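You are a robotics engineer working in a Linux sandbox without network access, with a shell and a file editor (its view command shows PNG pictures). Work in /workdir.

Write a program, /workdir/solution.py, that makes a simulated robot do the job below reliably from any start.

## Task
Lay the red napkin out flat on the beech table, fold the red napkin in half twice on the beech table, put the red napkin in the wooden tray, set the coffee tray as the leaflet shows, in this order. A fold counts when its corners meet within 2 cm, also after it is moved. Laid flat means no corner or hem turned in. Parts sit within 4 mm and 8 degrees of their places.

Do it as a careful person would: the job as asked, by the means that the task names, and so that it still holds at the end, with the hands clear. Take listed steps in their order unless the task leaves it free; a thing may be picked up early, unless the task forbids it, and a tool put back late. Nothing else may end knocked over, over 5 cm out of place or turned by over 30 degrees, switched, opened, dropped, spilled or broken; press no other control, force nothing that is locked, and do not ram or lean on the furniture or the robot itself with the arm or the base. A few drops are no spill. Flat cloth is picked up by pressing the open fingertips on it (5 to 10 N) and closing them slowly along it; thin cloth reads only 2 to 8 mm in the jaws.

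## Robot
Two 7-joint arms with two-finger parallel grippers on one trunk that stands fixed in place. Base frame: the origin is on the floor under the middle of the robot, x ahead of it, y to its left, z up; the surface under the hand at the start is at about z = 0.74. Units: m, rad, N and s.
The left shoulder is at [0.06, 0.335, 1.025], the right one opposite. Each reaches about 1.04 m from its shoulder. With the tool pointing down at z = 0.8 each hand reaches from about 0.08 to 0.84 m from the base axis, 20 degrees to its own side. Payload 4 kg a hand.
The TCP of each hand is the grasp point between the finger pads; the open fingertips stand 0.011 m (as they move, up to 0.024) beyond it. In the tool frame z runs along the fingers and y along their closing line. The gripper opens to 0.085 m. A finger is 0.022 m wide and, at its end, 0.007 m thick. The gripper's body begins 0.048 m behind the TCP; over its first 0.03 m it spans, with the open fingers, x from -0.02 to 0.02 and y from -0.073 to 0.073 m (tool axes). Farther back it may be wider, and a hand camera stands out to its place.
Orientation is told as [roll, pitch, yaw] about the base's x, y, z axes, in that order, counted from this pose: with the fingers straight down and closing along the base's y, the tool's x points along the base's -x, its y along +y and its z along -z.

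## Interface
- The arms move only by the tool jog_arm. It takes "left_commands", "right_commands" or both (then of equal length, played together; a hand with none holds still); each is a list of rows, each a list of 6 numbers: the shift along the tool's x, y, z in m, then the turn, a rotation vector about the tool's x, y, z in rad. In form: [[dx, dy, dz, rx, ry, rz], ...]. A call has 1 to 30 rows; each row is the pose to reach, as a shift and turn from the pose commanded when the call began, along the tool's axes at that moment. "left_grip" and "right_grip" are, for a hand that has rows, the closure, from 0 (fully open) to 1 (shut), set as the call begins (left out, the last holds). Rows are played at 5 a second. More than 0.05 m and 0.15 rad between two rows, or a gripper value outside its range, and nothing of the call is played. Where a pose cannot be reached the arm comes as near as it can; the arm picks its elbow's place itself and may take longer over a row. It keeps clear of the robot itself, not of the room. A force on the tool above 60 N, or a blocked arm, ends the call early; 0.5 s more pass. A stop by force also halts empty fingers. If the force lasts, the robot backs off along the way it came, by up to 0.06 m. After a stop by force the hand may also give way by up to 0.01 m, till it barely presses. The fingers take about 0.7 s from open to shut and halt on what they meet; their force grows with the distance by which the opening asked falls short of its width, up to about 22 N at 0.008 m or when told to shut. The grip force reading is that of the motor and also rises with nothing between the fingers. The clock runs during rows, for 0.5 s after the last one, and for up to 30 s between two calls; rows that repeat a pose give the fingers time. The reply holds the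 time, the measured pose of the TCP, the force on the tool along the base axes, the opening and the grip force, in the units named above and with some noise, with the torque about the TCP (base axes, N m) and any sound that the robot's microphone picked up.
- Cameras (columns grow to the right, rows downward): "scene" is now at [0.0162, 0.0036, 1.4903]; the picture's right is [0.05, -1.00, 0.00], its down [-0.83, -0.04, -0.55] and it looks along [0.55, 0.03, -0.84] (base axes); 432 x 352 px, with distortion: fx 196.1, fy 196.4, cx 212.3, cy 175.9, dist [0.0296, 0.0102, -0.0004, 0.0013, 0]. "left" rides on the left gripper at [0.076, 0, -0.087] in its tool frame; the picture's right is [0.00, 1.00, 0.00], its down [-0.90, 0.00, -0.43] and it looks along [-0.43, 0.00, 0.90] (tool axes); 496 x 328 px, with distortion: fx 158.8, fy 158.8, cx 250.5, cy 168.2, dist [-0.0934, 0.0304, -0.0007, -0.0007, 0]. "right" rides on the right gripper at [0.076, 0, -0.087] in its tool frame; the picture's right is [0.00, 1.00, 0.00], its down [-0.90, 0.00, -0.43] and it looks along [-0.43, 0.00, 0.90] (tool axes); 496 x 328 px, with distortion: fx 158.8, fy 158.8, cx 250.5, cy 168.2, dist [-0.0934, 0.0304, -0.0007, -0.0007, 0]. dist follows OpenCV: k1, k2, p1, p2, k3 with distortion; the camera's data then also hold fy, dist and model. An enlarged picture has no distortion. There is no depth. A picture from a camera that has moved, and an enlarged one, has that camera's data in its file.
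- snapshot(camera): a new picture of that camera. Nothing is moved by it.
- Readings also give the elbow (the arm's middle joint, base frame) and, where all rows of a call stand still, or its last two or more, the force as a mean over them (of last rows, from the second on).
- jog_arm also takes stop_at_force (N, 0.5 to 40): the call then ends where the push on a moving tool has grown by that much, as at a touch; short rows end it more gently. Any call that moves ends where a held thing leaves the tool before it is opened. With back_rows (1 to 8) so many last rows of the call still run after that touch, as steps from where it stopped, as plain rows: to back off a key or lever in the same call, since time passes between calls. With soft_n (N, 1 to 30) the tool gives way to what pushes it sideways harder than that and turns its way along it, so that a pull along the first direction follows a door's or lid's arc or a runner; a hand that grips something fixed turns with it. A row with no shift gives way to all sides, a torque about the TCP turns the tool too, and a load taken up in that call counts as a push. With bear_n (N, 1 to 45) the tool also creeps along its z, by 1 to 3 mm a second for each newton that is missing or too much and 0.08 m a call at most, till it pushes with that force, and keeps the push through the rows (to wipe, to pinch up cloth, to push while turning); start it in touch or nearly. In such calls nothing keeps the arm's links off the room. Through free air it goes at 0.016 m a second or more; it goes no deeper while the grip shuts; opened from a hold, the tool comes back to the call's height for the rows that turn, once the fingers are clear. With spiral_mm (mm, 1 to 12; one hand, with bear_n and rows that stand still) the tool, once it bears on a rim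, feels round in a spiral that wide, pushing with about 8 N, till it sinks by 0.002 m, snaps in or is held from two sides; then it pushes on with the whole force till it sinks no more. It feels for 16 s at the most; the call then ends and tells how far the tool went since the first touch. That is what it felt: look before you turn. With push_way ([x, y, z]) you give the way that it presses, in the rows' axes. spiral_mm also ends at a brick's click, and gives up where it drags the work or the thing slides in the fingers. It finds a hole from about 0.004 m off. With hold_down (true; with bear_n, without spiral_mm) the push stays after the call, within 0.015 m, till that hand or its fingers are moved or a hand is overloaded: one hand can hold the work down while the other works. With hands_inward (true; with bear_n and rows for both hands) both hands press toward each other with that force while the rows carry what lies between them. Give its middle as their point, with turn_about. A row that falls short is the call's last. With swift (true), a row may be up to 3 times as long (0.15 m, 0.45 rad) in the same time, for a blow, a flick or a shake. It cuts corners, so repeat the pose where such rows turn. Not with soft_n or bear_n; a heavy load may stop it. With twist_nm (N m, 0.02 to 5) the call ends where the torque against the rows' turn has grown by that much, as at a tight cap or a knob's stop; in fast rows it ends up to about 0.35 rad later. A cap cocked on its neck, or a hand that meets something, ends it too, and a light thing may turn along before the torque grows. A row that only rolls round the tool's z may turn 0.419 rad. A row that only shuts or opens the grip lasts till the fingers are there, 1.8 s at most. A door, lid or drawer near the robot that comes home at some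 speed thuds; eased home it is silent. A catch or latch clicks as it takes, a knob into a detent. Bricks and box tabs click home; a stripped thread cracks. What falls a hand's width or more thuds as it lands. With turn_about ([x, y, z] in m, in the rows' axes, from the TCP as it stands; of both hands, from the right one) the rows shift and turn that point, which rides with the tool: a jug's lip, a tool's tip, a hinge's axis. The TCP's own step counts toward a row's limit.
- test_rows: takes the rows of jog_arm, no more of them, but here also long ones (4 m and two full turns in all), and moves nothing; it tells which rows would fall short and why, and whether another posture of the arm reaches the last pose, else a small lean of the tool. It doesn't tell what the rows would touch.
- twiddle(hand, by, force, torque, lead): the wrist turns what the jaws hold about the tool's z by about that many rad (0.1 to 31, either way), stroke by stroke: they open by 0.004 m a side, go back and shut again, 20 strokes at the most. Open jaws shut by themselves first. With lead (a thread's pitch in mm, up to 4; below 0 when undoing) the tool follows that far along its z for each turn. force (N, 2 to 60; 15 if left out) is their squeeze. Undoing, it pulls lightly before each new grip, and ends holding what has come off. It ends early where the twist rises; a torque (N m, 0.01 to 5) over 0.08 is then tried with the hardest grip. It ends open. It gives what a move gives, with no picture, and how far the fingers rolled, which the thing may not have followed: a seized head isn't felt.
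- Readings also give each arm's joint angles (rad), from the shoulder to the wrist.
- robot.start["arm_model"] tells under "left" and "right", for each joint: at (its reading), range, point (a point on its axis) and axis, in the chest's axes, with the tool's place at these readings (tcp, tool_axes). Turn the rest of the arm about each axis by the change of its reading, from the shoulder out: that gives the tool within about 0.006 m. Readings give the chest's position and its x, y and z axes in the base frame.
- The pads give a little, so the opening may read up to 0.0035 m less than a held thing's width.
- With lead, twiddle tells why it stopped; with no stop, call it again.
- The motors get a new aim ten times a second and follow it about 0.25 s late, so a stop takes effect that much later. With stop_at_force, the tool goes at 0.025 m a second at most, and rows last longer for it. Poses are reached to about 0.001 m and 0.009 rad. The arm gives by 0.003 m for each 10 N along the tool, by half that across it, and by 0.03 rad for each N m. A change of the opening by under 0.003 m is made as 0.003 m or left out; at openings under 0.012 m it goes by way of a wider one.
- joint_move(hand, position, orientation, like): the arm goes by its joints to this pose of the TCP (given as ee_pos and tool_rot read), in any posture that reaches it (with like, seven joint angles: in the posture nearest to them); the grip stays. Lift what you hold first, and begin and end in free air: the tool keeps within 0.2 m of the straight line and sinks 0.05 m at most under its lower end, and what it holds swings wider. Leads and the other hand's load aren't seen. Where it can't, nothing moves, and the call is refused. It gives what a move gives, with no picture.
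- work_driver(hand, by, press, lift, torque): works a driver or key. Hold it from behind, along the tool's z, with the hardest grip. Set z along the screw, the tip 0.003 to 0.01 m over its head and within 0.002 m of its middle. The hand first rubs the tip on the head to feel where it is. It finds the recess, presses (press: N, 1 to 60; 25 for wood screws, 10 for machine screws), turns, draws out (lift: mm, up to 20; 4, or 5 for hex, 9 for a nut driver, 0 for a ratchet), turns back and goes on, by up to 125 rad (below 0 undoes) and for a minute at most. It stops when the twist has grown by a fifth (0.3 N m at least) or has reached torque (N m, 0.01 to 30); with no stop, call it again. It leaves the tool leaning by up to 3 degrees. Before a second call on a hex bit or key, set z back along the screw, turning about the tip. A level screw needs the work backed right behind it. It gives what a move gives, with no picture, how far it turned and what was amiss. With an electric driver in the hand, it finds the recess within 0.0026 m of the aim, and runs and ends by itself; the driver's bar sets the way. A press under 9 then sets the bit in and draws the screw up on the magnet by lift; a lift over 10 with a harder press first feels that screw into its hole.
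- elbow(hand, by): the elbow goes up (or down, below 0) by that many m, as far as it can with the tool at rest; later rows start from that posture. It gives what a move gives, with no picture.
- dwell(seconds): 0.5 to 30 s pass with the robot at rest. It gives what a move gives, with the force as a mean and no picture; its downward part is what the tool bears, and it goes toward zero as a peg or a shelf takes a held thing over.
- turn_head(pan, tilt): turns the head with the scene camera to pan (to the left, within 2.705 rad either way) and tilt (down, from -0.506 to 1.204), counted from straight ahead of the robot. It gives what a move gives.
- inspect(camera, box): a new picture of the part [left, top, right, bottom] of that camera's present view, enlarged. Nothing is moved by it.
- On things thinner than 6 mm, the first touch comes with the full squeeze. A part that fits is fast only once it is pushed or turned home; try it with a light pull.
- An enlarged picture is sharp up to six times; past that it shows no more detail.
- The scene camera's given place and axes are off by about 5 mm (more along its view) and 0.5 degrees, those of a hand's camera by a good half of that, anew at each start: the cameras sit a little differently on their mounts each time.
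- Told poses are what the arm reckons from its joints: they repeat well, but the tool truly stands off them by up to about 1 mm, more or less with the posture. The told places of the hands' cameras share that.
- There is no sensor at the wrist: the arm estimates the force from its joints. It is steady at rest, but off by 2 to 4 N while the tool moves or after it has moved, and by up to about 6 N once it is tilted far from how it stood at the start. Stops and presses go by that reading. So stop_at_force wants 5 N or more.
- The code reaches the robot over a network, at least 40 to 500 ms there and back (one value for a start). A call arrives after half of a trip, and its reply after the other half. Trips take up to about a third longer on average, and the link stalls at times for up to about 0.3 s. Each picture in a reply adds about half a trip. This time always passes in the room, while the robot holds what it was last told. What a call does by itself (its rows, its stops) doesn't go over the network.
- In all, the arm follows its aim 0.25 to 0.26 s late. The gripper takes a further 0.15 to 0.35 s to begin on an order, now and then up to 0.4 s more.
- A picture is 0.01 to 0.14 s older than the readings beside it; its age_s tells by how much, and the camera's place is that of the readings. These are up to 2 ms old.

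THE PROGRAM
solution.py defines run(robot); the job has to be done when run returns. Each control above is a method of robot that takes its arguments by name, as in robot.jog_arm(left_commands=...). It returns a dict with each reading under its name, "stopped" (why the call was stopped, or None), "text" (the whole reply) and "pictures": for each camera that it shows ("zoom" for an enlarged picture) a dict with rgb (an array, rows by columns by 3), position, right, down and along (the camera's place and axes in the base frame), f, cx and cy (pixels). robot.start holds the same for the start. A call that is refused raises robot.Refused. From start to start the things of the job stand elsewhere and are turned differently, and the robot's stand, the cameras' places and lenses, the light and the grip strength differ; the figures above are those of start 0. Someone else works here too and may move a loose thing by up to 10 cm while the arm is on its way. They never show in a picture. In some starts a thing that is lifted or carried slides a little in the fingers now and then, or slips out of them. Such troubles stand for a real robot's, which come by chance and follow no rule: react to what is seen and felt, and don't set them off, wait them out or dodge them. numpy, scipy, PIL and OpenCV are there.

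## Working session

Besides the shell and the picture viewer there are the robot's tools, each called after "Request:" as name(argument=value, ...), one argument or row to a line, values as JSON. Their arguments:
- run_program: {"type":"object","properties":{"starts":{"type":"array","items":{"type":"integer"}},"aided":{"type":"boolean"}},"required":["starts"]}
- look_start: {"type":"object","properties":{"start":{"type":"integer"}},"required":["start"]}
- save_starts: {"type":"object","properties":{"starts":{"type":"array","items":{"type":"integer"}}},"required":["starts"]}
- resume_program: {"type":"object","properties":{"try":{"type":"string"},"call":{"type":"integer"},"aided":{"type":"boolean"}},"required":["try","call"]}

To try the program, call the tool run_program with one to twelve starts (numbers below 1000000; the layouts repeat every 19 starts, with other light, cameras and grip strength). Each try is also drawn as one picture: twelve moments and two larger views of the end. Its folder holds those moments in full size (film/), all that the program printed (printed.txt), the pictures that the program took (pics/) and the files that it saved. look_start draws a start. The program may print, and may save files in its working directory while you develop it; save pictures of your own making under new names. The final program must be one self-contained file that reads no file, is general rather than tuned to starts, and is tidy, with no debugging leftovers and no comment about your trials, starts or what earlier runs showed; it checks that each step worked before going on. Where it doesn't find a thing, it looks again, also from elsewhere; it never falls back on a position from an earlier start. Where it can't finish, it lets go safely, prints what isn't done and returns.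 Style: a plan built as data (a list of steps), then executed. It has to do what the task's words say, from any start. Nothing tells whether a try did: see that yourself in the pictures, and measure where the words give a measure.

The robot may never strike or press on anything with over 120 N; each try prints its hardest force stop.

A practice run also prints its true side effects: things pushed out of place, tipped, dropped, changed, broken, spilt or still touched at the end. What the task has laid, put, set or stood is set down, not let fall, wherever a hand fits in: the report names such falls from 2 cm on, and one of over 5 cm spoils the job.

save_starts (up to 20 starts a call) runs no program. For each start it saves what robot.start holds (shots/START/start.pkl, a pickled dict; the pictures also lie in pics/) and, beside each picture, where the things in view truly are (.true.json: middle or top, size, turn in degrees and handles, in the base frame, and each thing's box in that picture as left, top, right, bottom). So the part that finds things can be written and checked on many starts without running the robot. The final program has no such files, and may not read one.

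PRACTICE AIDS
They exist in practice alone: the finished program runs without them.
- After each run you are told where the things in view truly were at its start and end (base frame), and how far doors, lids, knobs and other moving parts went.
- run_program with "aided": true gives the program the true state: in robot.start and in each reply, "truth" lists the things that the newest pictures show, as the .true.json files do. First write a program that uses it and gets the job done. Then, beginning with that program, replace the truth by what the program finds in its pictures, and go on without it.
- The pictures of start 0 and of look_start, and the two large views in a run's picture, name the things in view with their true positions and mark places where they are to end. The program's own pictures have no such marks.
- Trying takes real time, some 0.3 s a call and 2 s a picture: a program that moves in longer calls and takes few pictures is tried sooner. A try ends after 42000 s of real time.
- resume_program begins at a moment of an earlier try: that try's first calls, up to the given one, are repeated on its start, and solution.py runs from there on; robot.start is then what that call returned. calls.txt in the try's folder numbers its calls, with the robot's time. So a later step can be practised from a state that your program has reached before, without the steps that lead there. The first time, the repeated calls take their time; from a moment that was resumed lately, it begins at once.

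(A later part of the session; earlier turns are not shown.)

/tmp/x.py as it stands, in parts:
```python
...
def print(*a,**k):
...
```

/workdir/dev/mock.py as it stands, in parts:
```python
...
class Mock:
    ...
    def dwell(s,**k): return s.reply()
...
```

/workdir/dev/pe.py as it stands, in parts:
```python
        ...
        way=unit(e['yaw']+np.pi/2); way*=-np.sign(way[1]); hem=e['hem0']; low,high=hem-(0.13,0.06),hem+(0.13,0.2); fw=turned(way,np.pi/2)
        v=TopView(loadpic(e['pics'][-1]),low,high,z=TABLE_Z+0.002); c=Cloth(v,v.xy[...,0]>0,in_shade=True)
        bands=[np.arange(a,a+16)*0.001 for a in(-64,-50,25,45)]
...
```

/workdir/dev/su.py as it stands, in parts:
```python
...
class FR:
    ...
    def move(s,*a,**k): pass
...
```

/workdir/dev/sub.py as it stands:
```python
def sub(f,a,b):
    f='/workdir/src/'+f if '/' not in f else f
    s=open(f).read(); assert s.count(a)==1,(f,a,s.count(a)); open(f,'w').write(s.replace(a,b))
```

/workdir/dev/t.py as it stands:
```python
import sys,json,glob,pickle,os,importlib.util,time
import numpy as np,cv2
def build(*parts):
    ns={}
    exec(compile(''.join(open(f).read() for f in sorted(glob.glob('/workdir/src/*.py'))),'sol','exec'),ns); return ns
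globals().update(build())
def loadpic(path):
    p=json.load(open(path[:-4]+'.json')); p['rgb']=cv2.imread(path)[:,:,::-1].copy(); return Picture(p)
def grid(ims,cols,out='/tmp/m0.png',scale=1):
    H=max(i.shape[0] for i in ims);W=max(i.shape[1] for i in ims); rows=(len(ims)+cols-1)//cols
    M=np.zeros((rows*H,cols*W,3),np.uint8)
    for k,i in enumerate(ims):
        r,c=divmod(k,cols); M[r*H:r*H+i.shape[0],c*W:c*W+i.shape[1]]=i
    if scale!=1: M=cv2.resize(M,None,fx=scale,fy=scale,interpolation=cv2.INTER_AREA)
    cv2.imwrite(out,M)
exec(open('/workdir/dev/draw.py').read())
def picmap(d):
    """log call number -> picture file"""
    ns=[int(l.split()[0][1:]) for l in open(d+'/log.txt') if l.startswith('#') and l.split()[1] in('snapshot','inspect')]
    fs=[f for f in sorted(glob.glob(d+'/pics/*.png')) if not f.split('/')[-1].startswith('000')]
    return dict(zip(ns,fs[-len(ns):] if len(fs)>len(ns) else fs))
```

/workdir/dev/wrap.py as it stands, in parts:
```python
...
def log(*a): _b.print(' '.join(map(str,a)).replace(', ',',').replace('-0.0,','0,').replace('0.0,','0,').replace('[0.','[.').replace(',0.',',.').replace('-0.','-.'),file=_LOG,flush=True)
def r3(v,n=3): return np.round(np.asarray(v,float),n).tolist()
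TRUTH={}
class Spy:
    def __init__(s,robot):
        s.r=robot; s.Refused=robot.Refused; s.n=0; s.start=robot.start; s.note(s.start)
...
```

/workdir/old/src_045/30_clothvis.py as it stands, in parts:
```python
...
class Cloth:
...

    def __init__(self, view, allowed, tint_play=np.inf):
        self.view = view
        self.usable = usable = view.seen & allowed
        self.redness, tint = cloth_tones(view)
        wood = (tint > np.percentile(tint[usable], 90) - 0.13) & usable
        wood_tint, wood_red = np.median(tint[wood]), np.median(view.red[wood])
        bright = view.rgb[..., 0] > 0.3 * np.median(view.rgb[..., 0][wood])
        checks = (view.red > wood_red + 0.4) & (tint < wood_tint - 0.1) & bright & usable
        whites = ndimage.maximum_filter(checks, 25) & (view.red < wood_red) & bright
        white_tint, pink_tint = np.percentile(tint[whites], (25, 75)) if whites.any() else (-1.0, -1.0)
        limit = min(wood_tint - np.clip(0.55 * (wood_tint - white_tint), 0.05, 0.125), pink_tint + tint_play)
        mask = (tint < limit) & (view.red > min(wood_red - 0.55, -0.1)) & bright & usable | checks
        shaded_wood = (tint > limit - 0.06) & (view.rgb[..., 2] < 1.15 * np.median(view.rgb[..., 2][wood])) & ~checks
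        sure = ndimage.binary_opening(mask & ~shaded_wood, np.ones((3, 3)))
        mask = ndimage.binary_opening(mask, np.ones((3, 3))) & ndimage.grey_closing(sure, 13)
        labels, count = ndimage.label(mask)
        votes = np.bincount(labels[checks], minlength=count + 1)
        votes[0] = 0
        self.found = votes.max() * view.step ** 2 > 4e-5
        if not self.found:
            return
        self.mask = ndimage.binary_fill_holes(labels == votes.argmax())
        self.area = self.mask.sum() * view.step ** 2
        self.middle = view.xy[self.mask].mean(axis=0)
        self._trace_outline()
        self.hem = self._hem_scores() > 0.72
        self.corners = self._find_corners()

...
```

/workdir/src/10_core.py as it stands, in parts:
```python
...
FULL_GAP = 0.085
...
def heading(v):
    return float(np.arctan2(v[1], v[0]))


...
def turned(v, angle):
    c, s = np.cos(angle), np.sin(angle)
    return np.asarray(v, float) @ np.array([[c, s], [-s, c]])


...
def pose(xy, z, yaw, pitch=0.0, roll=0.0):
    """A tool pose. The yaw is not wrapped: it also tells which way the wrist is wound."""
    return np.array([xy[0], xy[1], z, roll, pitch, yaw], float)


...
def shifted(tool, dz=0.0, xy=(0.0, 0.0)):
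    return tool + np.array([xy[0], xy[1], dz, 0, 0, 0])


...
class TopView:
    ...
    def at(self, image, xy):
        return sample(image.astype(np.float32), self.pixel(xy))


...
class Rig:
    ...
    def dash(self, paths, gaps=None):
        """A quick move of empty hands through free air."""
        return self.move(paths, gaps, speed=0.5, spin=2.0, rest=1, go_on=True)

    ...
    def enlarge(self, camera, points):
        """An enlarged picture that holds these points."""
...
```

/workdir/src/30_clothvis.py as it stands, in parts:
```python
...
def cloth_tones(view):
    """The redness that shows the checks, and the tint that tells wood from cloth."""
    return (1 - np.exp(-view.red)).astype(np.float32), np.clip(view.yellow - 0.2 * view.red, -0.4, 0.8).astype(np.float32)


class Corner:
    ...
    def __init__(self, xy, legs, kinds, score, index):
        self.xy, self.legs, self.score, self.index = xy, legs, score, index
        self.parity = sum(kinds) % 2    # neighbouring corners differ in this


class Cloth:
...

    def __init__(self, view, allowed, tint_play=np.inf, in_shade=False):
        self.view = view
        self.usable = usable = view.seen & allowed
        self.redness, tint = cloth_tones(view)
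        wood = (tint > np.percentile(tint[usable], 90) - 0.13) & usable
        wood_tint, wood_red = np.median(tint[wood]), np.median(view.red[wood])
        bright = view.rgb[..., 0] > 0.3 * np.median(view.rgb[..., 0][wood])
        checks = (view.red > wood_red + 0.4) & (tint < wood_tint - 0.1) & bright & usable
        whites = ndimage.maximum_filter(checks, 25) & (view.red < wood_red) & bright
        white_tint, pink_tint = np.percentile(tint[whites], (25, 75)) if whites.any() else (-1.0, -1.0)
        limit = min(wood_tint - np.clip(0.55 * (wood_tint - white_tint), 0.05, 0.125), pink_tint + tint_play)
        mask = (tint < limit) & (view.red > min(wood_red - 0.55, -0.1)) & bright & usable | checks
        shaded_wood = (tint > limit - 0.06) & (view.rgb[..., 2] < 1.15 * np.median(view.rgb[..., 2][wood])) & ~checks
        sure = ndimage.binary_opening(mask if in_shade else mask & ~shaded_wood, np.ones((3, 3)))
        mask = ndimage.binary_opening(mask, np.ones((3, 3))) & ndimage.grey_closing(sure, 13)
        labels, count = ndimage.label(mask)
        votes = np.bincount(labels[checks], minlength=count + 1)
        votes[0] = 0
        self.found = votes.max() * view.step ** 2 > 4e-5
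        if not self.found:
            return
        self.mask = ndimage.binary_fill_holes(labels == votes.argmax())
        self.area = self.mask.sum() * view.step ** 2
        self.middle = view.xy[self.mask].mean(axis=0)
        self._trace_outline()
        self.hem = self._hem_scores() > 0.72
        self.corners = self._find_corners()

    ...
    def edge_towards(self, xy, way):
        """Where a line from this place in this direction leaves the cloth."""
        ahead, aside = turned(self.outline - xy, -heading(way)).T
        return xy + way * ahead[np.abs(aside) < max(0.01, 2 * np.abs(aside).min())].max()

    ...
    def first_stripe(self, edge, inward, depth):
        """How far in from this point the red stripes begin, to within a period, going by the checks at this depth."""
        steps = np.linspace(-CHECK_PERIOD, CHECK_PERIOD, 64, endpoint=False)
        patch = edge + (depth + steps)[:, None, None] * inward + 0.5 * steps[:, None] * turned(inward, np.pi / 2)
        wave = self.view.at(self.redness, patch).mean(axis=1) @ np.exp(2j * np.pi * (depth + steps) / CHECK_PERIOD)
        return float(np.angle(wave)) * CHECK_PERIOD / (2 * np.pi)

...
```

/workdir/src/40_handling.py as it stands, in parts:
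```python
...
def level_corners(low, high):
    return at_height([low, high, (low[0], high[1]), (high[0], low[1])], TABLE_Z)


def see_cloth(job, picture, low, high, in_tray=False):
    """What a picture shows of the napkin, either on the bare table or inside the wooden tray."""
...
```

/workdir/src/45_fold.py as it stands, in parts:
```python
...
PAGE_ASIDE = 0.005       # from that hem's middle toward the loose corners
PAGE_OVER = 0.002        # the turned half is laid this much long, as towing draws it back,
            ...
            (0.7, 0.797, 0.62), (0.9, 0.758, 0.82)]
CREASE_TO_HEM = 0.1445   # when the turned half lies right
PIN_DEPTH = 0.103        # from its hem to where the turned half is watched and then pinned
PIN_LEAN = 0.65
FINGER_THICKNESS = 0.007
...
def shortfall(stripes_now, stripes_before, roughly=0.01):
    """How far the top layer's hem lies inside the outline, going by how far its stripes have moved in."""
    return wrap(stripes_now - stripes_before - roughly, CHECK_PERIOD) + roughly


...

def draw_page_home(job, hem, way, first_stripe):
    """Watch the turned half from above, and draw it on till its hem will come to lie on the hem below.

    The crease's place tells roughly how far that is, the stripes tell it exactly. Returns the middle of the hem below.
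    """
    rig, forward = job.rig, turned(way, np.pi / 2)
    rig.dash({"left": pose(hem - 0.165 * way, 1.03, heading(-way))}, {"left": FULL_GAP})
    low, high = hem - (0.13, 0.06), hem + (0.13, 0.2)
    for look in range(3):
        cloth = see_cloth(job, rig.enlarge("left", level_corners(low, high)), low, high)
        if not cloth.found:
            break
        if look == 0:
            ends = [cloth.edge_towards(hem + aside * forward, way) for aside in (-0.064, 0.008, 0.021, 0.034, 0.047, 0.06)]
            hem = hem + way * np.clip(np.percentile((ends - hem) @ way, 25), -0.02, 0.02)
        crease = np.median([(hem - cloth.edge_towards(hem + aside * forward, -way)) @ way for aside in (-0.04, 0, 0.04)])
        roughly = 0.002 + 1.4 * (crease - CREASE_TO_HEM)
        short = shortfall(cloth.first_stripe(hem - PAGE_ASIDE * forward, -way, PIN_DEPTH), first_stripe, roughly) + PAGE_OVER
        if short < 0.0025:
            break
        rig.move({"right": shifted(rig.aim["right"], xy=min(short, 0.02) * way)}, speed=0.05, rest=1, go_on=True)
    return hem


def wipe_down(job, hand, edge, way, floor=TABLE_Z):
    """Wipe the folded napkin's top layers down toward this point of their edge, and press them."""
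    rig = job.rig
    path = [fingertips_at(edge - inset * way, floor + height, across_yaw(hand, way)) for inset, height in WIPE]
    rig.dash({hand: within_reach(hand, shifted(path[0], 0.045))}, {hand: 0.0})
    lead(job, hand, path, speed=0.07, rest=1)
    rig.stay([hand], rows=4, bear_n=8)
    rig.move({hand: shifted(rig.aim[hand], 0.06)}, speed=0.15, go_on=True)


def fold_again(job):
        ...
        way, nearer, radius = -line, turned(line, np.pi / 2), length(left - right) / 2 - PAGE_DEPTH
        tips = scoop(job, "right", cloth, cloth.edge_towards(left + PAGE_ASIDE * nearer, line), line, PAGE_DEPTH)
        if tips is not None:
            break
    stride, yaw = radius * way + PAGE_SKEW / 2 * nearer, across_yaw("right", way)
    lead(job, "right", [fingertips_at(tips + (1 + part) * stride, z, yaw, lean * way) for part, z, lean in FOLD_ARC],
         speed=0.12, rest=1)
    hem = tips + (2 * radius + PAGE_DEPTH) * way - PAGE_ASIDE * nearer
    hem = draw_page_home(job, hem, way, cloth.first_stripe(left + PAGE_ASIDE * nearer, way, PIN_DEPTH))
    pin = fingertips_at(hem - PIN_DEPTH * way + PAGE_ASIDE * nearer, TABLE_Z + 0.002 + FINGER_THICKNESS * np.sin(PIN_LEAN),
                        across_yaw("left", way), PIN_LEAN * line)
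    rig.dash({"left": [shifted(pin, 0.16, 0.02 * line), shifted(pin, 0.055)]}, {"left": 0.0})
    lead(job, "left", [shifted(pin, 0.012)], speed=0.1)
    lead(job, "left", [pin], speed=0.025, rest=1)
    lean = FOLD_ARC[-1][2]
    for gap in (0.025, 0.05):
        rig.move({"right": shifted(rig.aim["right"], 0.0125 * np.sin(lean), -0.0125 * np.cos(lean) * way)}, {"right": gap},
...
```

View /tmp/m0.png

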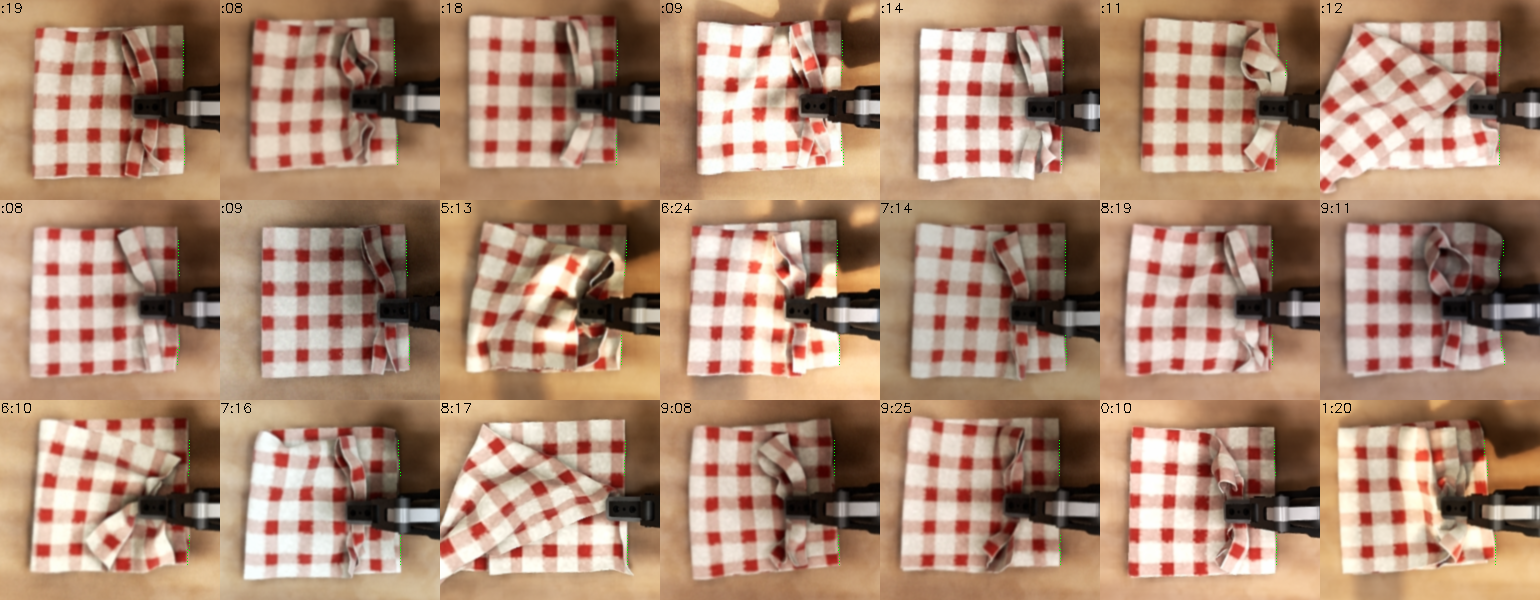

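```bash
cd /workdir; cat > dev/fs.py <<'E'
import re,sys,glob
for d in sorted(glob.glob('runs/%s_start*'%sys.argv[1])):
    L=open(d+'/log.txt').read().split('\n'); o=[]
    for i,l in enumerate(L):
        w=l.split()
        if l.startswith('LOOK'):
            t=L[i+1].split(); o.append('%s:%d/%s c%d'%(w[1],100*float(w[7]),t[2][1:] if t and t[0]=='TRUE' else '',l.count('([')))
        elif l.startswith('PLAN'): o.append('>'+('1' if w[2]=='1' else 'O' if 'OVER' in l else ('H' if w[4]=='True' else 'x')+('f' if w[6]=='1' else 'b')))
        elif l.startswith('TAKE') and ',0.0)' in l.replace(',0)',',0.0)').replace(',.0)',',0.0)'): o.append('s')
        elif l.startswith('NEAR False'): o.append('!')
        elif l.startswith('PRINT') and ('flat' in l or 'could' in l): o.append('[%s %s]'%(w[1],'FLAT' if 'done' in l else 'redo'))
    print(d[-3:],' '.join(o)); print()
E
python3 dev/fs.py 046; cat dev/seq.py
```

```text
114 01:21/.21 c0 >xf 02:34/.33 c2 >xf 03:31/.31 c1 >xf 04:29/.3 c2 >1 05:23/.25 c0 >xf 06:34/.33 c1 >xf 07:46/.46 c2 >xf 08:56/.57 c1 >1 09:27/.29 c1 >xf 10:44/.46 c2 >Hf 11:76/.77 c3 >Hb 12:89/.9 c2 >Hf 13:86/.89 c2 >Hb 14:85/.86 c3 >Hf 15:88/.89 c2 >Hb 16:88/.9 c2

115 01:27/.25 c1 >xf 02:55/.52 c1 >Hb 03:93/.91 c3 s s 04:97/.94 c3 s s 05:102/.0 c3 >O 06:87/.83 c3 s 07:85/.83 c2 >Hb 08:95/.94 c3 s s 09:101/.98 c4 [229 FLAT] 10:101/.98 c4 11:52/.5 c3 12:52/.5 c3 13:26/.27 c1 [307 redo] 14:26/.27 c1 >1 15:39/.39 c1 >xf 16:37/.38 c1 >xf 17:93/.89 c2 s s 18:94/.9 c2 s s 19:100/.98 c2 >O 20:87/.84 c1 s 21:87/.84 c2 >Hb 22:93/.91 c2 s s ! 23:97/.95 c3 s 24:98/.96 c3 s s ! 25:88/.92 c2

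116 01:19/.21 c2 >1 02:44/.44 c1 >Hf 03:50/.5 c2 >Hb 04:43/.43 c1 >xf 05:34/.34 c2 >1 06:44/.46 c1 >Hf 07:95/.93 c2 s s ! 08:93/.9 c3 s 09:95/.91 c3 s s ! 10:89/.86 c3 s 11:93/.91 c3 >O 12:84/.81 c2 s 13:84/.8 c2 >Hb 14:85/.83 c3 >Hf 15:99/.97 c2 s s ! 16:93/.93 c2 17:93/.93 c2 >Hf 18:91/.9 c3 >Hb 19:93/.91 c4 s s 20:98/.96 c4 [476 FLAT] 21:98/.96 c4 22:51/.5 c3 23:51/.5 c3 24:25/.27 c0 [548 redo] 25:25/.27 c0 >1 26:24/.25 c0

117 01:20/.2 c0 >xf 02:36/.33 c3 >xf 03:43/.41 c2 >xf 04:28/.29 c1 >1 05:35/.38 c0 >xf 06:69/.69 c2 >Hb 07:94/.93 c2 s s 08:90/.9 c3 >Hf 09:95/.96 c3 >Hb 10:97/.97 c4 [292 FLAT] 11:97/.97 c4 12:50/.5 c4 13:50/.5 c4 14:25/.27 c0 [369 redo] 15:25/.27 c0 >1 16:28/.29 c1 >xf 17:28/.29 c1 >xf 18:32/.32 c2 >xf 19:37/.37 c1

118 01:17/.17 c1 >xf 02:42/.39 c1 >xf 03:49/.47 c0 >Hb 04:78/.77 c0 >xf 05:50/.48 c0 >xf 06:49/.47 c0 >xf 07:47/.45 c3 >1 08:35/.34 c1 >xf 09:40/.4 c3 >Hb 10:85/.83 c1 >Hf 11:84/.82 c0 >Hf 12:89/.86 c2 >Hf 13:100/.97 c4 s s ! 14:100/.97 c3 s 15:101/.98 c4 [428 FLAT] 16:101/.98 c4 17:52/.53 c1 18:52/.53 c1 19:25/.26 c1 [508 redo] 20:25/.26 c1

119 01:25/.24 c0 >xf 02:56/.54 c0 >xf 03:71/.72 c1 >Hb 04:74/.72 c1 >xf 05:97/.94 c3 s s 06:99/.96 c3 s s 07:99/.96 c2 [193 FLAT] 08:99/.96 c2 09:51/.49 c2 10:51/.49 c2 11:27/.27 c0 [269 redo] 12:27/.27 c0 >1 13:27/.27 c0 >xf 14:25/.25 c0 >xf 15:22/.2 c1 >xf 16:18/.18 c0 >1 17:33/.33 c2 >xf 18:83/.8 c1 >Hb 19:87/.83 c2

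126 01:23/.22 c0 >xf 02:43/.41 c1 >xf 03:63/.6 c2 >Hb 04:89/.87 c1 >Hb 05:100/.97 c3 s s 06:99/.97 c4 [168 FLAT] 07:99/.97 c4 08:51/.51 c3 09:51/.51 c3 10:26/.27 c2 [248 redo] 11:26/.27 c2 >xf 12:36/.35 c1 >xf 13:51/.5 c1 >Hb 14:82/.81 c2 >Hf 15:99/.97 c3 s s 16:101/.98 c3 s s 17:101/.98 c3 >O 18:91/.88 c3 s 19:91/.89 c3 s s 20:85/.84 c2 >Hf 21:83/.82 c1

127 01:24/.24 c1 >xf 02:36/.35 c1 >Hb 03:68/.66 c1 >xf 04:91/.9 c3 s s ! 05:93/.93 c2 s 06:88/.88 c3 >Hf 07:93/.9 c3 s s 08:95/.93 c3 >O 09:88/.84 c4 s 10:88/.85 c4 >Hb 11:92/.91 c4 >Hf 12:101/.99 c4 [292 FLAT] 13:101/.99 c4 14:52/.5 c2 15:52/.5 c2 16:25/.26 c0 17:25/.26 c0 21:24/.25 c1 >1 22:29/.3 c1 >xf 23:33/.36 c1 >xf 24:41/.44 c3 >Hf 25:87/.87 c1

128 01:26/.27 c1 >xf 02:40/.4 c1 >xf 03:39/.37 c1 >xf 04:46/.46 c1 >1 05:34/.36 c0 >xf 06:54/.54 c1 >xf 07:66/.66 c2 >Hb 08:92/.91 c2 s s 09:90/.89 c3 >Hf 10:91/.91 c2 s s 11:82/.82 c2 >Hf 12:99/.98 c3 s s 13:100/.99 c4 [413 FLAT] 14:100/.99 c4 15:51/.52 c2 16:51/.52 c2 17:30/.32 c3 [499 redo] 18:30/.32 c3 >xf 19:56/.55 c1

129 01:24/.24 c1 >xf 02:54/.53 c3 >Hb 03:96/.93 c4 s s 04:99/.96 c4 [120 FLAT] 05:99/.96 c4 06:51/.51 c2 07:51/.51 c2 08:25/.26 c1 [200 redo] 09:25/.26 c1 >1 10:45/.44 c0 >xf 11:72/.7 c2 >Hb 12:96/.93 c3 s s 13:99/.97 c3 s s ! 14:100/.99 c3 s 15:101/.99 c3 >O 16:90/.87 c2 s 17:90/.88 c2 s s 18:86/.84 c2 >Hf 19:88/.87 c2 >Hf 20:100/.98 c3 s s 21:101/.99 c3 [497 FLAT] 22:101/.99 c3 23:52/.5 c2 24:52/.5 c2 25:27/.27 c0 [574 redo] 26:27/.27 c0

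130 01:25/.25 c0 >xf 02:58/.57 c2 >xf 03:74/.74 c2 >Hb 04:96/.94 c3 s s 05:96/.95 c3 s s 06:100/.98 c4 [171 FLAT] 07:100/.98 c4 08:51/.52 c2 09:51/.52 c2 10:24/.26 c2 11:24/.26 c2 15:24/.25 c1 >1 16:41/.42 c2 >xf 17:48/.49 c2 >xf 18:38/.39 c1 >xf 19:47/.47 c0 >1 20:44/.45 c0 >xf 21:33/.32 c1 >xf 22:27/.28 c0

131 01:26/.26 c1 >xf 02:32/.34 c0 >xf 03:35/.34 c2 >xf 04:37/.35 c1 >1 05:37/.36 c1 >xf 06:49/.45 c1 >Hb 07:48/.47 c0 >xf 08:48/.46 c4 >1 09:56/.54 c0 >xf 10:74/.71 c1 >Hb 11:33/.34 c0 >xf 12:30/.3 c0 >xf 13:47/.45 c2 >1 14:42/.44 c1 >Hf 15:99/.96 c3 s s 16:102/.98 c4 [475 FLAT] 17:102/.98 c4 18:52/.5 c1 19:52/.5 c1 20:26/.27 c0 [547 redo] 21:26/.27 c0

exec(open('/workdir/dev/t.py').read())
import re
d,a,b,cols,px=sys.argv[1],int(sys.argv[2]),int(sys.argv[3]),int(sys.argv[4]),int(sys.argv[5]); ims=[]
L=open(f'/workdir/runs/{d}/log.txt').read().split('\n')
for i,l in enumerate(L):
    if l.startswith('LOOK') and a<=int(l.split()[1])<=b:
        k=i+1
        while k<len(L) and not L[k].startswith('LOOK'): k+=1
        seg=L[i:k]; im=cv2.imread(f'/workdir/runs/{d}/top_{l.split()[1]}.png'); s=px/im.shape[1]; im=cv2.resize(im,None,fx=s,fy=s,interpolation=cv2.INTER_AREA)
        p=[x for x in seg if x.startswith('PLAN')]; t=[x for x in seg if x.startswith('TAKE')]
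        txt=l.split()[1]+' '+l.split()[7]
        if p: w=p[0].split(); txt+=' n%s h%s w%s'%(w[2],w[4][0],w[6])
        if t: txt+=' '+'/'.join(x[0] for x in re.findall(r"\('(\w+)'",t[0]))
        cv2.putText(im,txt,(2,12),0,0.42,(0,0,0),1); cv2.putText(im,'h%s b%s %s'%(l.split()[9],l.split()[13][-2:],l.split()[15]),(2,im.shape[0]-4),0,0.4,(0,0,0),1); ims.append(im)
grid(ims,cols)
```

```bash
cd /workdir; python3 - <<'E'
exec(open('dev/sub.py').read())
sub('30_clothvis.py','''    def __init__(self, view, allowed, tint_play=np.inf, in_shade=False):
''','''    def __init__(self, view, allowed, tint_play=np.inf):
''')
sub('30_clothvis.py','''ndimage.binary_opening(mask if in_shade else mask & ~shaded_wood,''','''ndimage.binary_opening(mask & ~shaded_wood,''')
E
sed -i 's/,in_shade=True//' dev/pa.py dev/pe.py
cp solution.py /tmp/sol_046.py; cat > solution.py <<'E'
import time
def run(robot):
    t=time.time(); robot.dwell(seconds=4); print(round(t%10000), round(time.time()%10000))
E
```

```text
(no output)
```

Request:
resume_program(
  try="046_start129",
  call=1,
  aided=true,
)

```text
start 129: the program ran to its end; ended at 6 s after 1 calls; force stops 0; side effects: none; picture: runs/048_start129/film.png
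truly, at the start (base frame, m): red napkin middle [0.353, -0.018, 0.762], its own corners [[0.359, -0.01, 0.74], [0.462, -0.035, 0.744], [0.319, -0.063, 0.777], [0.214, 0.016, 0.741]], 24% lying open; beech table top [0.6, 0.03, 0.74], turned -90.0 degrees; wooden tray inside top [0.431, 0.234, 0.745], turned -85.0 degrees; copper coffee tray middle [0.31, -0.3, 0.745], turned -90.0 degrees; coffee saucer middle [0.54, -0.227, 0.754], turned -78.0 degrees; small water tumbler middle [0.441, -0.219, 0.78], turned -78.0 degrees; brass sweet dish middle [0.462, -0.298, 0.757], turned -78.0 degrees; lemon cologne bottle middle [0.493, -0.353, 0.784], turned -78.0 degrees; guest cup middle [0.577, -0.352, 0.772], turned -78.0 degrees; domed dish lid middle [0.486, -0.415, 0.767], turned -78.0 degrees; wooden tray middle [0.431, 0.234, 0.754], turned -85.0 degrees; coffee tray leaflet middle [0.722, 0.065, 0.873], turned -94.0 degrees; crockery tray middle [0.52, -0.305, 0.744], turned -78.0 degrees
truly, at the end (base frame, m): red napkin middle [0.353, -0.018, 0.762], its own corners [[0.359, -0.01, 0.74], [0.462, -0.035, 0.744], [0.319, -0.063, 0.777], [0.214, 0.016, 0.741]], 24% lying open; beech table top [0.6, 0.03, 0.74], turned -90.0 degrees; wooden tray inside top [0.431, 0.234, 0.745], turned -85.0 degrees; copper coffee tray middle [0.31, -0.3, 0.745], turned -90.0 degrees; coffee saucer middle [0.54, -0.227, 0.754], turned -78.0 degrees; small water tumbler middle [0.441, -0.219, 0.78], turned -78.0 degrees; brass sweet dish middle [0.462, -0.298, 0.757], turned -78.0 degrees; lemon cologne bottle middle [0.493, -0.353, 0.784], turned -78.0 degrees; guest cup middle [0.577, -0.352, 0.772], turned -78.0 degrees; domed dish lid middle [0.486, -0.415, 0.767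], turned -78.0 degrees; wooden tray middle [0.431, 0.234, 0.754], turned -85.0 degrees; coffee tray leaflet middle [0.722, 0.065, 0.873], turned -94.0 degrees; crockery tray middle [0.52, -0.305, 0.744], turned -78.0 degrees
1392 1410
```

Request:
resume_program(
  try="046_start126",
  call=1,
  aided=true,
)

```text
start 126: the program ran to its end; ended at 6 s after 1 calls; force stops 0; side effects: none; picture: runs/049_start126/film.png
truly, at the start (base frame, m): red napkin middle [0.406, 0.063, 0.758], its own corners [[0.388, 0.068, 0.741], [0.506, 0.062, 0.741], [0.395, 0.022, 0.766], [0.277, 0.096, 0.741]], 22% lying open; beech table top [0.6, 0.03, 0.74], turned -90.0 degrees; wooden tray inside top [0.456, 0.303, 0.745], turned -76.0 degrees; copper coffee tray middle [0.312, -0.288, 0.745], turned -91.0 degrees; coffee saucer middle [0.54, -0.227, 0.754], turned -78.0 degrees; small water tumbler middle [0.441, -0.219, 0.78], turned -78.0 degrees; brass sweet dish middle [0.462, -0.298, 0.757], turned -78.0 degrees; lemon cologne bottle middle [0.493, -0.353, 0.784], turned -78.0 degrees; guest cup middle [0.596, -0.402, 0.772], turned -74.0 degrees; domed dish lid middle [0.486, -0.415, 0.767], turned -78.0 degrees; wooden tray middle [0.456, 0.303, 0.754], turned -76.0 degrees; crockery tray middle [0.52, -0.305, 0.744], turned -78.0 degrees; coffee tray leaflet middle [0.757, 0.012, 0.873], turned -89.0 degrees
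truly, at the end (base frame, m): red napkin middle [0.406, 0.063, 0.758], its own corners [[0.388, 0.068, 0.741], [0.506, 0.062, 0.741], [0.395, 0.022, 0.766], [0.277, 0.096, 0.741]], 22% lying open; beech table top [0.6, 0.03, 0.74], turned -90.0 degrees; wooden tray inside top [0.456, 0.303, 0.745], turned -76.0 degrees; copper coffee tray middle [0.312, -0.288, 0.745], turned -91.0 degrees; coffee saucer middle [0.54, -0.227, 0.754], turned -78.0 degrees; small water tumbler middle [0.441, -0.219, 0.78], turned -78.0 degrees; brass sweet dish middle [0.462, -0.298, 0.757], turned -78.0 degrees; lemon cologne bottle middle [0.493, -0.353, 0.784], turned -78.0 degrees; guest cup middle [0.596, -0.402, 0.772], turned -74.0 degrees; domed dish lid middle [0.486, -0.415, 0.767], turned -78.0 degrees; wooden tray middle [0.456, 0.303, 0.754], turned -76.0 degrees; crockery tray middle [0.52, -0.305, 0.744], turned -78.0 degrees; coffee tray leaflet middle [0.757, 0.012, 0.873], turned -89.0 degrees
1506 1521
```

```bash
cd /workdir; cp /tmp/sol_046.py solution.py; R=0.11 python3 dev/zq.py 046 4 390 127:16 127:18 127:19 130:12 118:19 131:20 129:08 126:10; cp /tmp/m0.png /tmp/m1.png; R=0.19 python3 dev/zq.py 046 4 390 115:05 115:19 126:16 126:17 129:14 129:15 119:07 116:11; grep -h -A1 -E '^LOOK (05|19) ' runs/046_start115/log.txt | cut -c1-260; grep -h -A1 -E '^LOOK (16|17) ' runs/046_start126/log.txt | cut -c1-260; grep -h -A1 -E '^LOOK (14|15) ' runs/046_start129/log.txt | cut -c1-260; grep -h -A1 -E '^LOOK (07|09) ' runs/046_start119/log.txt | cut -c1-260
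```

```text
LOOK 05 call 79 t 135.2 area 1.026 hem 0.89 sides [.299,.295,.297,.299] bulge 0.010 blunt [-2,-1,0,15] corners [([.592,.173],.88,0),([.291,.176],.85,1),([.288,-.122],.89,0)]
TRUE 05 1.0 0.749 [[.288,-.123,.741],[.559,-.1,.741],[.583,.17,.746],[.288,.173,.741]] [271,271,295,296,384,415]
--
LOOK 19 call 248 t 437.6 area 1.003 hem 0.79 sides [.286,.295,.3,.299] bulge 0.013 blunt [1,-1,-1,17] corners [([.321,.196],.87,1),([.316,-.105],.89,0)]
TRUE 19 0.98 0.754 [[.319,-.103,.741],[.598,-.084,.741],[.591,.186,.741],[.323,.194,.741]] [268,270,279,297,391,396]
LOOK 16 call 212 t 398.8 area 1.011 hem 0.92 sides [.297,.294,.296,.3] bulge 0.010 blunt [15,4,3,6] corners [([.278,.22],.92,0),([.278,-.075],.91,1),([.57,-.074],.87,0)]
TRUE 16 0.98 0.749 [[.281,.217,.741],[.28,-.074,.741],[.569,-.077,.741],[.566,.201,.741]] [278,285,289,291,396,411]
--
LOOK 17 call 228 t 419.8 area 1.011 hem 0.91 sides [.294,.292,.298,.301] bulge 0.011 blunt [15,3,2,3] corners [([.292,.231],.93,0),([.29,-.063],.92,1),([.584,-.067],.91,0)]
TRUE 17 0.98 0.749 [[.296,.229,.741],[.292,-.061,.741],[.584,-.067,.742],[.578,.212,.741]] [279,282,290,292,395,412]
LOOK 14 call 175 t 329.7 area 1.008 hem 0.92 sides [.295,.296,.294,.297] bulge 0.016 blunt [22,-1,1,0] corners [([.262,.229],.91,0),([.257,-.069],.93,1),([.553,-.079],.95,0)]
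TRUE 14 0.99 0.748 [[.263,.225,.744],[.258,-.068,.741],[.553,-.078,.741],[.524,.187,.741]] [263,266,293,295,368,419]
--
LOOK 15 call 184 t 341.9 area 1.010 hem 0.93 sides [.295,.296,.295,.297] bulge 0.016 blunt [21,-1,1,0] corners [([.262,.229],.91,0),([.257,-.068],.94,1),([.553,-.079],.94,0)]
TRUE 15 0.99 0.748 [[.263,.226,.743],[.258,-.068,.741],[.554,-.079,.741],[.524,.187,.741]] [263,267,294,296,368,421]
LOOK 07 call 108 t 192.6 area 0.992 hem 0.90 sides [.292,.299,.304,.278] bulge 0.013 blunt [5,3,3,1] corners [([.32,.051],.94,1),([.289,-.247],.94,0)]
TRUE 07 0.96 0.755 [[.291,-.245,.741],[.569,-.261,.741],[.608,.023,.741],[.32,.049,.743]] [278,286,289,295,397,415]
--
LOOK 09 call 121 t 219.9 area 0.512 hem 0.38 sides [.144,.299,.154,.296] bulge 0.007 blunt [3,4,0,3] corners [([.298,-.177],.85,0),([.435,-.175],.93,0)]
TRUE 09 0.49 0.762 [[.302,-.176,.741],[.326,-.165,.741],[.3,.122,.741],[.306,.118,.746]] [7,26,283,288,294,298]
```

View /tmp/m1.png

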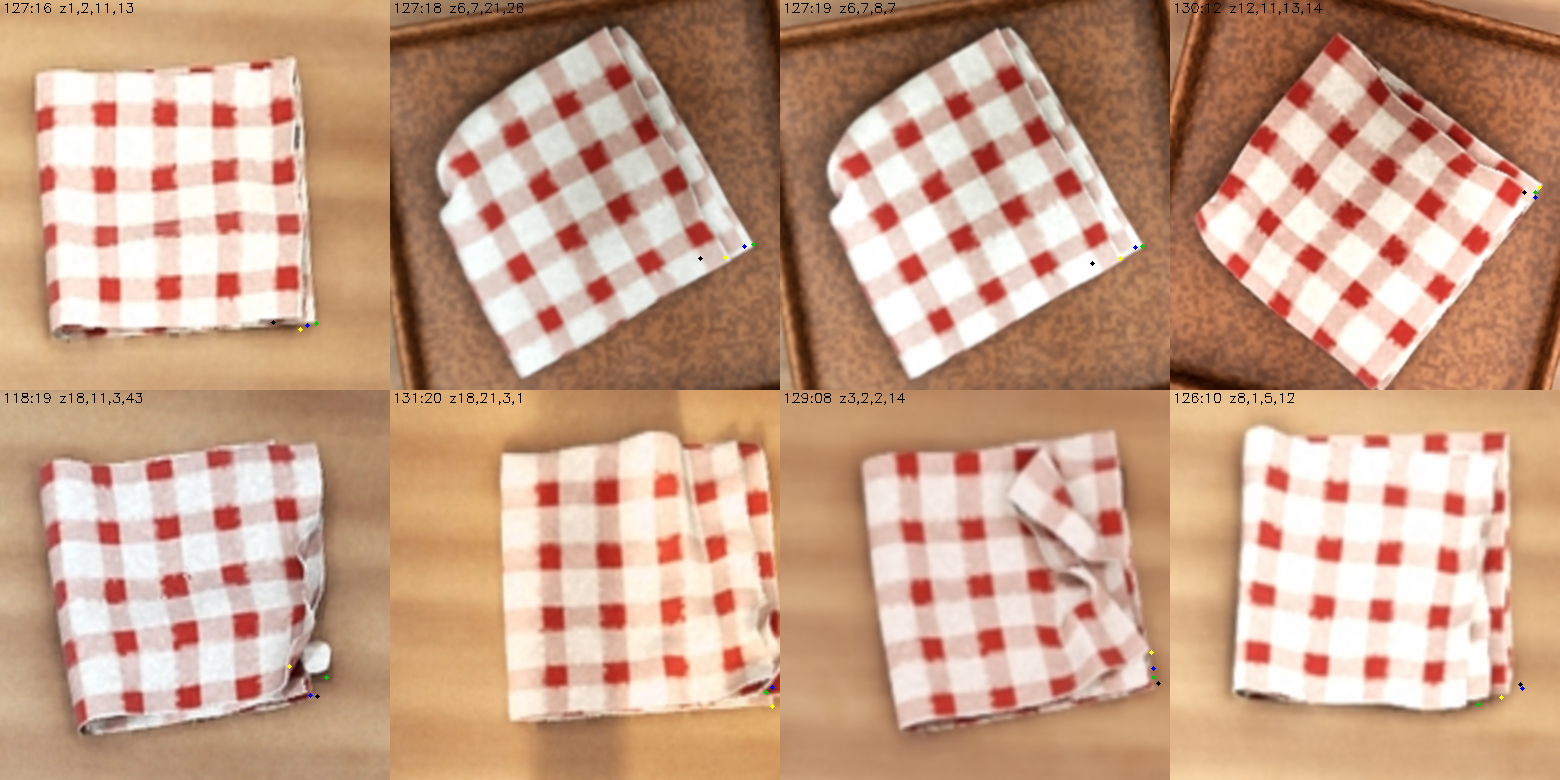

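View /tmp/m0.png

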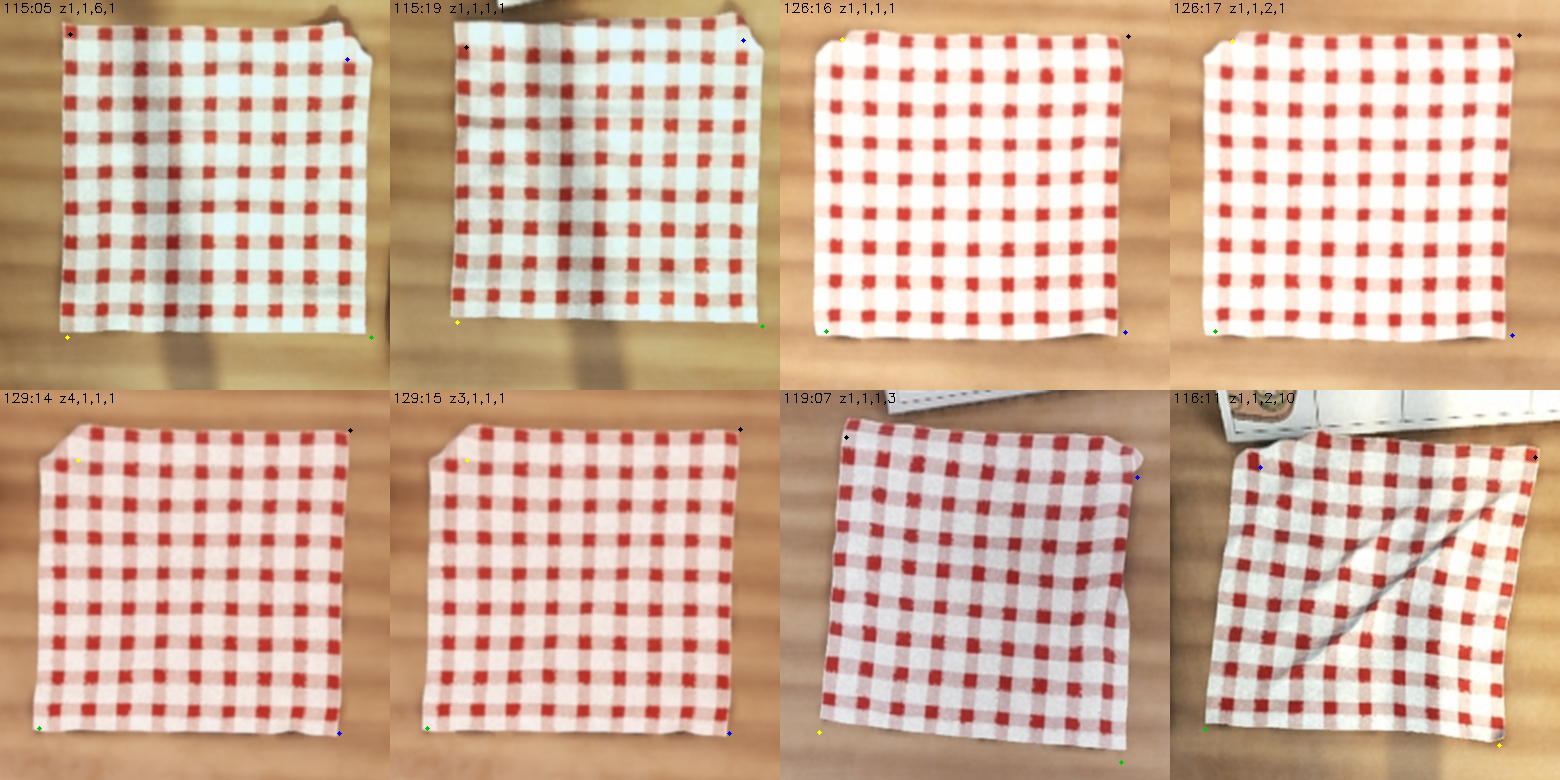

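Request:
save_starts(
  starts=[2],
)

```text
shots/2: start.pkl, pics/000_scene.true.json, pics/000_right.true.json, pics/000_left.true.json
```

```bash
cd /workdir; python3 - <<'E'
exec(open('dev/sub.py').read())
s=open('src/45_fold.py').read()
a=s.index('def draw_page_home'); b=s.index('def wipe_down')
new='''def hem_beside_jaws(view, hem, way):
    """The point at which the cloth's tint gives way to the wood's, near this middle of a hem, in light or in shade."""
    steps, tint = np.arange(-30, 31) * 0.001, cloth_tones(view)[1]
    found = []
    for band in HEM_BANDS:
        places = hem + steps[:, None, None] * way + np.linspace(*band, 16)[:, None] * turned(way, np.pi / 2)
        rise = ndimage.gaussian_filter1d(view.at(tint, places).mean(axis=1), 2, order=1)
        found.append(steps[np.argmax(rise * (np.abs(steps) < 0.02))])
    return hem + np.median(found) * way


def draw_page_home(job, hem, way, first_stripe):
    """Watch the turned half from above, and draw it on till its hem will come to lie on the hem below.

    The crease's place tells roughly how far that is, the stripes tell it exactly. Returns the middle of the hem below.
    """
    rig, forward = job.rig, turned(way, np.pi / 2)
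    rig.dash({"left": pose(hem - 0.165 * way, 1.03, heading(-way))}, {"left": FULL_GAP})
    low, high = hem - (0.13, 0.06), hem + (0.13, 0.2)
    for _ in range(3):
        cloth = see_cloth(job, rig.enlarge("left", level_corners(low, high)), low, high)
        if not cloth.found:
            break
        hem = hem_beside_jaws(cloth.view, hem, way)
        crease = np.median([(hem - cloth.edge_towards(hem + aside * forward, -way)) @ way for aside in (-0.04, 0, 0.04)])
        stripe = cloth.first_stripe(hem - WATCH_ASIDE * forward, -way, PIN_DEPTH)
        short = shortfall(stripe, first_stripe, 1.4 * (crease - CREASE_TO_HEM)) + PAGE_OVER
        if short < 0.0025:
            break
        rig.move({"right": shifted(rig.aim["right"], xy=min(short, 0.025) * way)}, speed=0.05, rest=1, go_on=True)
    return hem


'''
open('src/45_fold.py','w').write(s[:a]+new+s[b:])
sub('45_fold.py','''CREASE_TO_HEM = 0.1445   # when the turned half lies right
PIN_DEPTH = 0.103        # from its hem to where the turned half is watched and then pinned
''','''CREASE_TO_HEM = 0.1435   # when the turned half lies right
HEM_BANDS = [(-0.064, -0.049), (-0.05, -0.035), (0.025, 0.04), (0.045, 0.06)]   # where the hem shows beside the jaws
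PIN_DEPTH = 0.103        # from its hem to where the turned half is watched and then pinned
WATCH_ASIDE = 0.02       # from its middle toward the loose corners
''')
sub('45_fold.py','cloth.first_stripe(left + PAGE_ASIDE * nearer, way, PIN_DEPTH)','cloth.first_stripe(left + WATCH_ASIDE * nearer, way, PIN_DEPTH)')
E
grep -h -B0 -E '^(SPREAD|PRINT.*(wooden tray|again))' runs/042_start20[12358-9]/log.txt runs/042_start21[01]/log.txt runs/042_start206/log.txt | grep -B1 'put the napkin' | cut -c1-100; grep -h '^SPREAD' runs/040_*/log.txt; for s in 201 202 203 205 206 208 209 210 211; do echo $s $(grep -E '^(SPREAD|SHORT|INTO)' runs/042_start$s/log.txt | tail -3 | cut -c1-110); done
```

```text
SPREAD 16.4 even [.82,.87,.9,.84]
PRINT 341 s,done: put the napkin in the wooden tray real 3117
--
SPREAD 17.3 even [.93,.89,.97,.95]
PRINT 1581 s,done: put the napkin in the wooden tray real 16840
--
SPREAD 16.2 even [.92,.96,.97,.93]
PRINT 1147 s,done: put the napkin in the wooden tray real 11049
--
SPREAD 16.8 even [.66,.82,.72,.74]
PRINT 197 s,done: put the napkin in the wooden tray real 1882
--
SPREAD 9.8 even [.96,.92,.98,.95]
PRINT 730 s,done: put the napkin in the wooden tray real 8203
--
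SPREAD 9.5 even [.93,.8,.93,.95]
PRINT 420 s,done: put the napkin in the wooden tray real 3873
--
SPREAD 13.4 even [.89,.95,.93,.89]
PRINT 365 s,done: put the napkin in the wooden tray real 3056
--
SPREAD 12.4 even [.88,.94,.94,.95]
PRINT 676 s,done: put the napkin in the wooden tray real 6792
--
SPREAD 9.3 even [.97,.95,.96,.97]
PRINT 1190 s,done: put the napkin in the wooden tray real 13049
SPREAD 16.0 true 20
SPREAD 7.0 true 8
SPREAD 17.8 true 18
SPREAD 15.6 true 22
SPREAD 14.1 true 16
SPREAD 12.6 true 21
SPREAD 10.8 true 24
SPREAD 10.7 true 9
SPREAD 19.3 true 17
SPREAD 9.7 true 7
SPREAD 6.9 true 6
201 INTO 14 call 175 t 340.6 area 0.259 hem 0.21 sides [.148,.154,.15,.146] bulge 0.007 blunt [4,4,7,2] corners [] SHORT [3.2,15.4] SPREAD 16.4 even [.82,.87,.9,.84]
202 INTO 64 call 850 t 1580.9 area 0.252 hem 0.33 sides [.144,.145,.157,.147] bulge 0.009 blunt [4,13,2,-3] corner SHORT [2.6,12.8] SPREAD 17.3 even [.93,.89,.97,.95]
203 INTO 54 call 580 t 1146.7 area 0.254 hem 0.46 sides [.141,.151,.152,.15] bulge 0.009 blunt [10,3,0,5] corners SHORT [.2,4.5] SPREAD 16.2 even [.92,.96,.97,.93]
205 INTO 10 call 119 t 197.2 area 0.252 hem 0.25 sides [.145,.156,.149,.142] bulge 0.010 blunt [12,8,4,2] corners SHORT [2.0,16.6] SPREAD 16.8 even [.66,.82,.72,.74]
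206 INTO 52 call 585 t 1190.1 area 0.254 hem 0.51 sides [.146,.148,.15,.15] bulge 0.004 blunt [2,6,2,3] corners [( SHORT [6.8,6.3] SPREAD 9.3 even [.97,.95,.96,.97]
208 INTO 30 call 376 t 730.2 area 0.252 hem 0.60 sides [.142,.146,.152,.15] bulge 0.005 blunt [0,7,2,5] corners [( SHORT [5.6,4.3] SPREAD 9.8 even [.96,.92,.98,.95]
209 INTO 18 call 221 t 420.5 area 0.238 hem 0.40 sides [.139,.142,.15,.148] bulge 0.010 blunt [4,13,5,1] corners [ SHORT [1.7,8.1] SPREAD 9.5 even [.93,.8,.93,.95]
210 INTO 16 call 203 t 365.4 area 0.253 hem 0.08 sides [.141,.157,.157,.14] bulge 0.006 blunt [5,4,7,5] corners [] SHORT [6.3,11.4] SPREAD 13.4 even [.89,.95,.93,.89]
211 INTO 27 call 327 t 676.5 area 0.250 hem 0.23 sides [.145,.149,.151,.145] bulge 0.005 blunt [7,2,2,5] corners [ SHORT [7.8,9.7] SPREAD 12.4 even [.88,.94,.94,.95]
```

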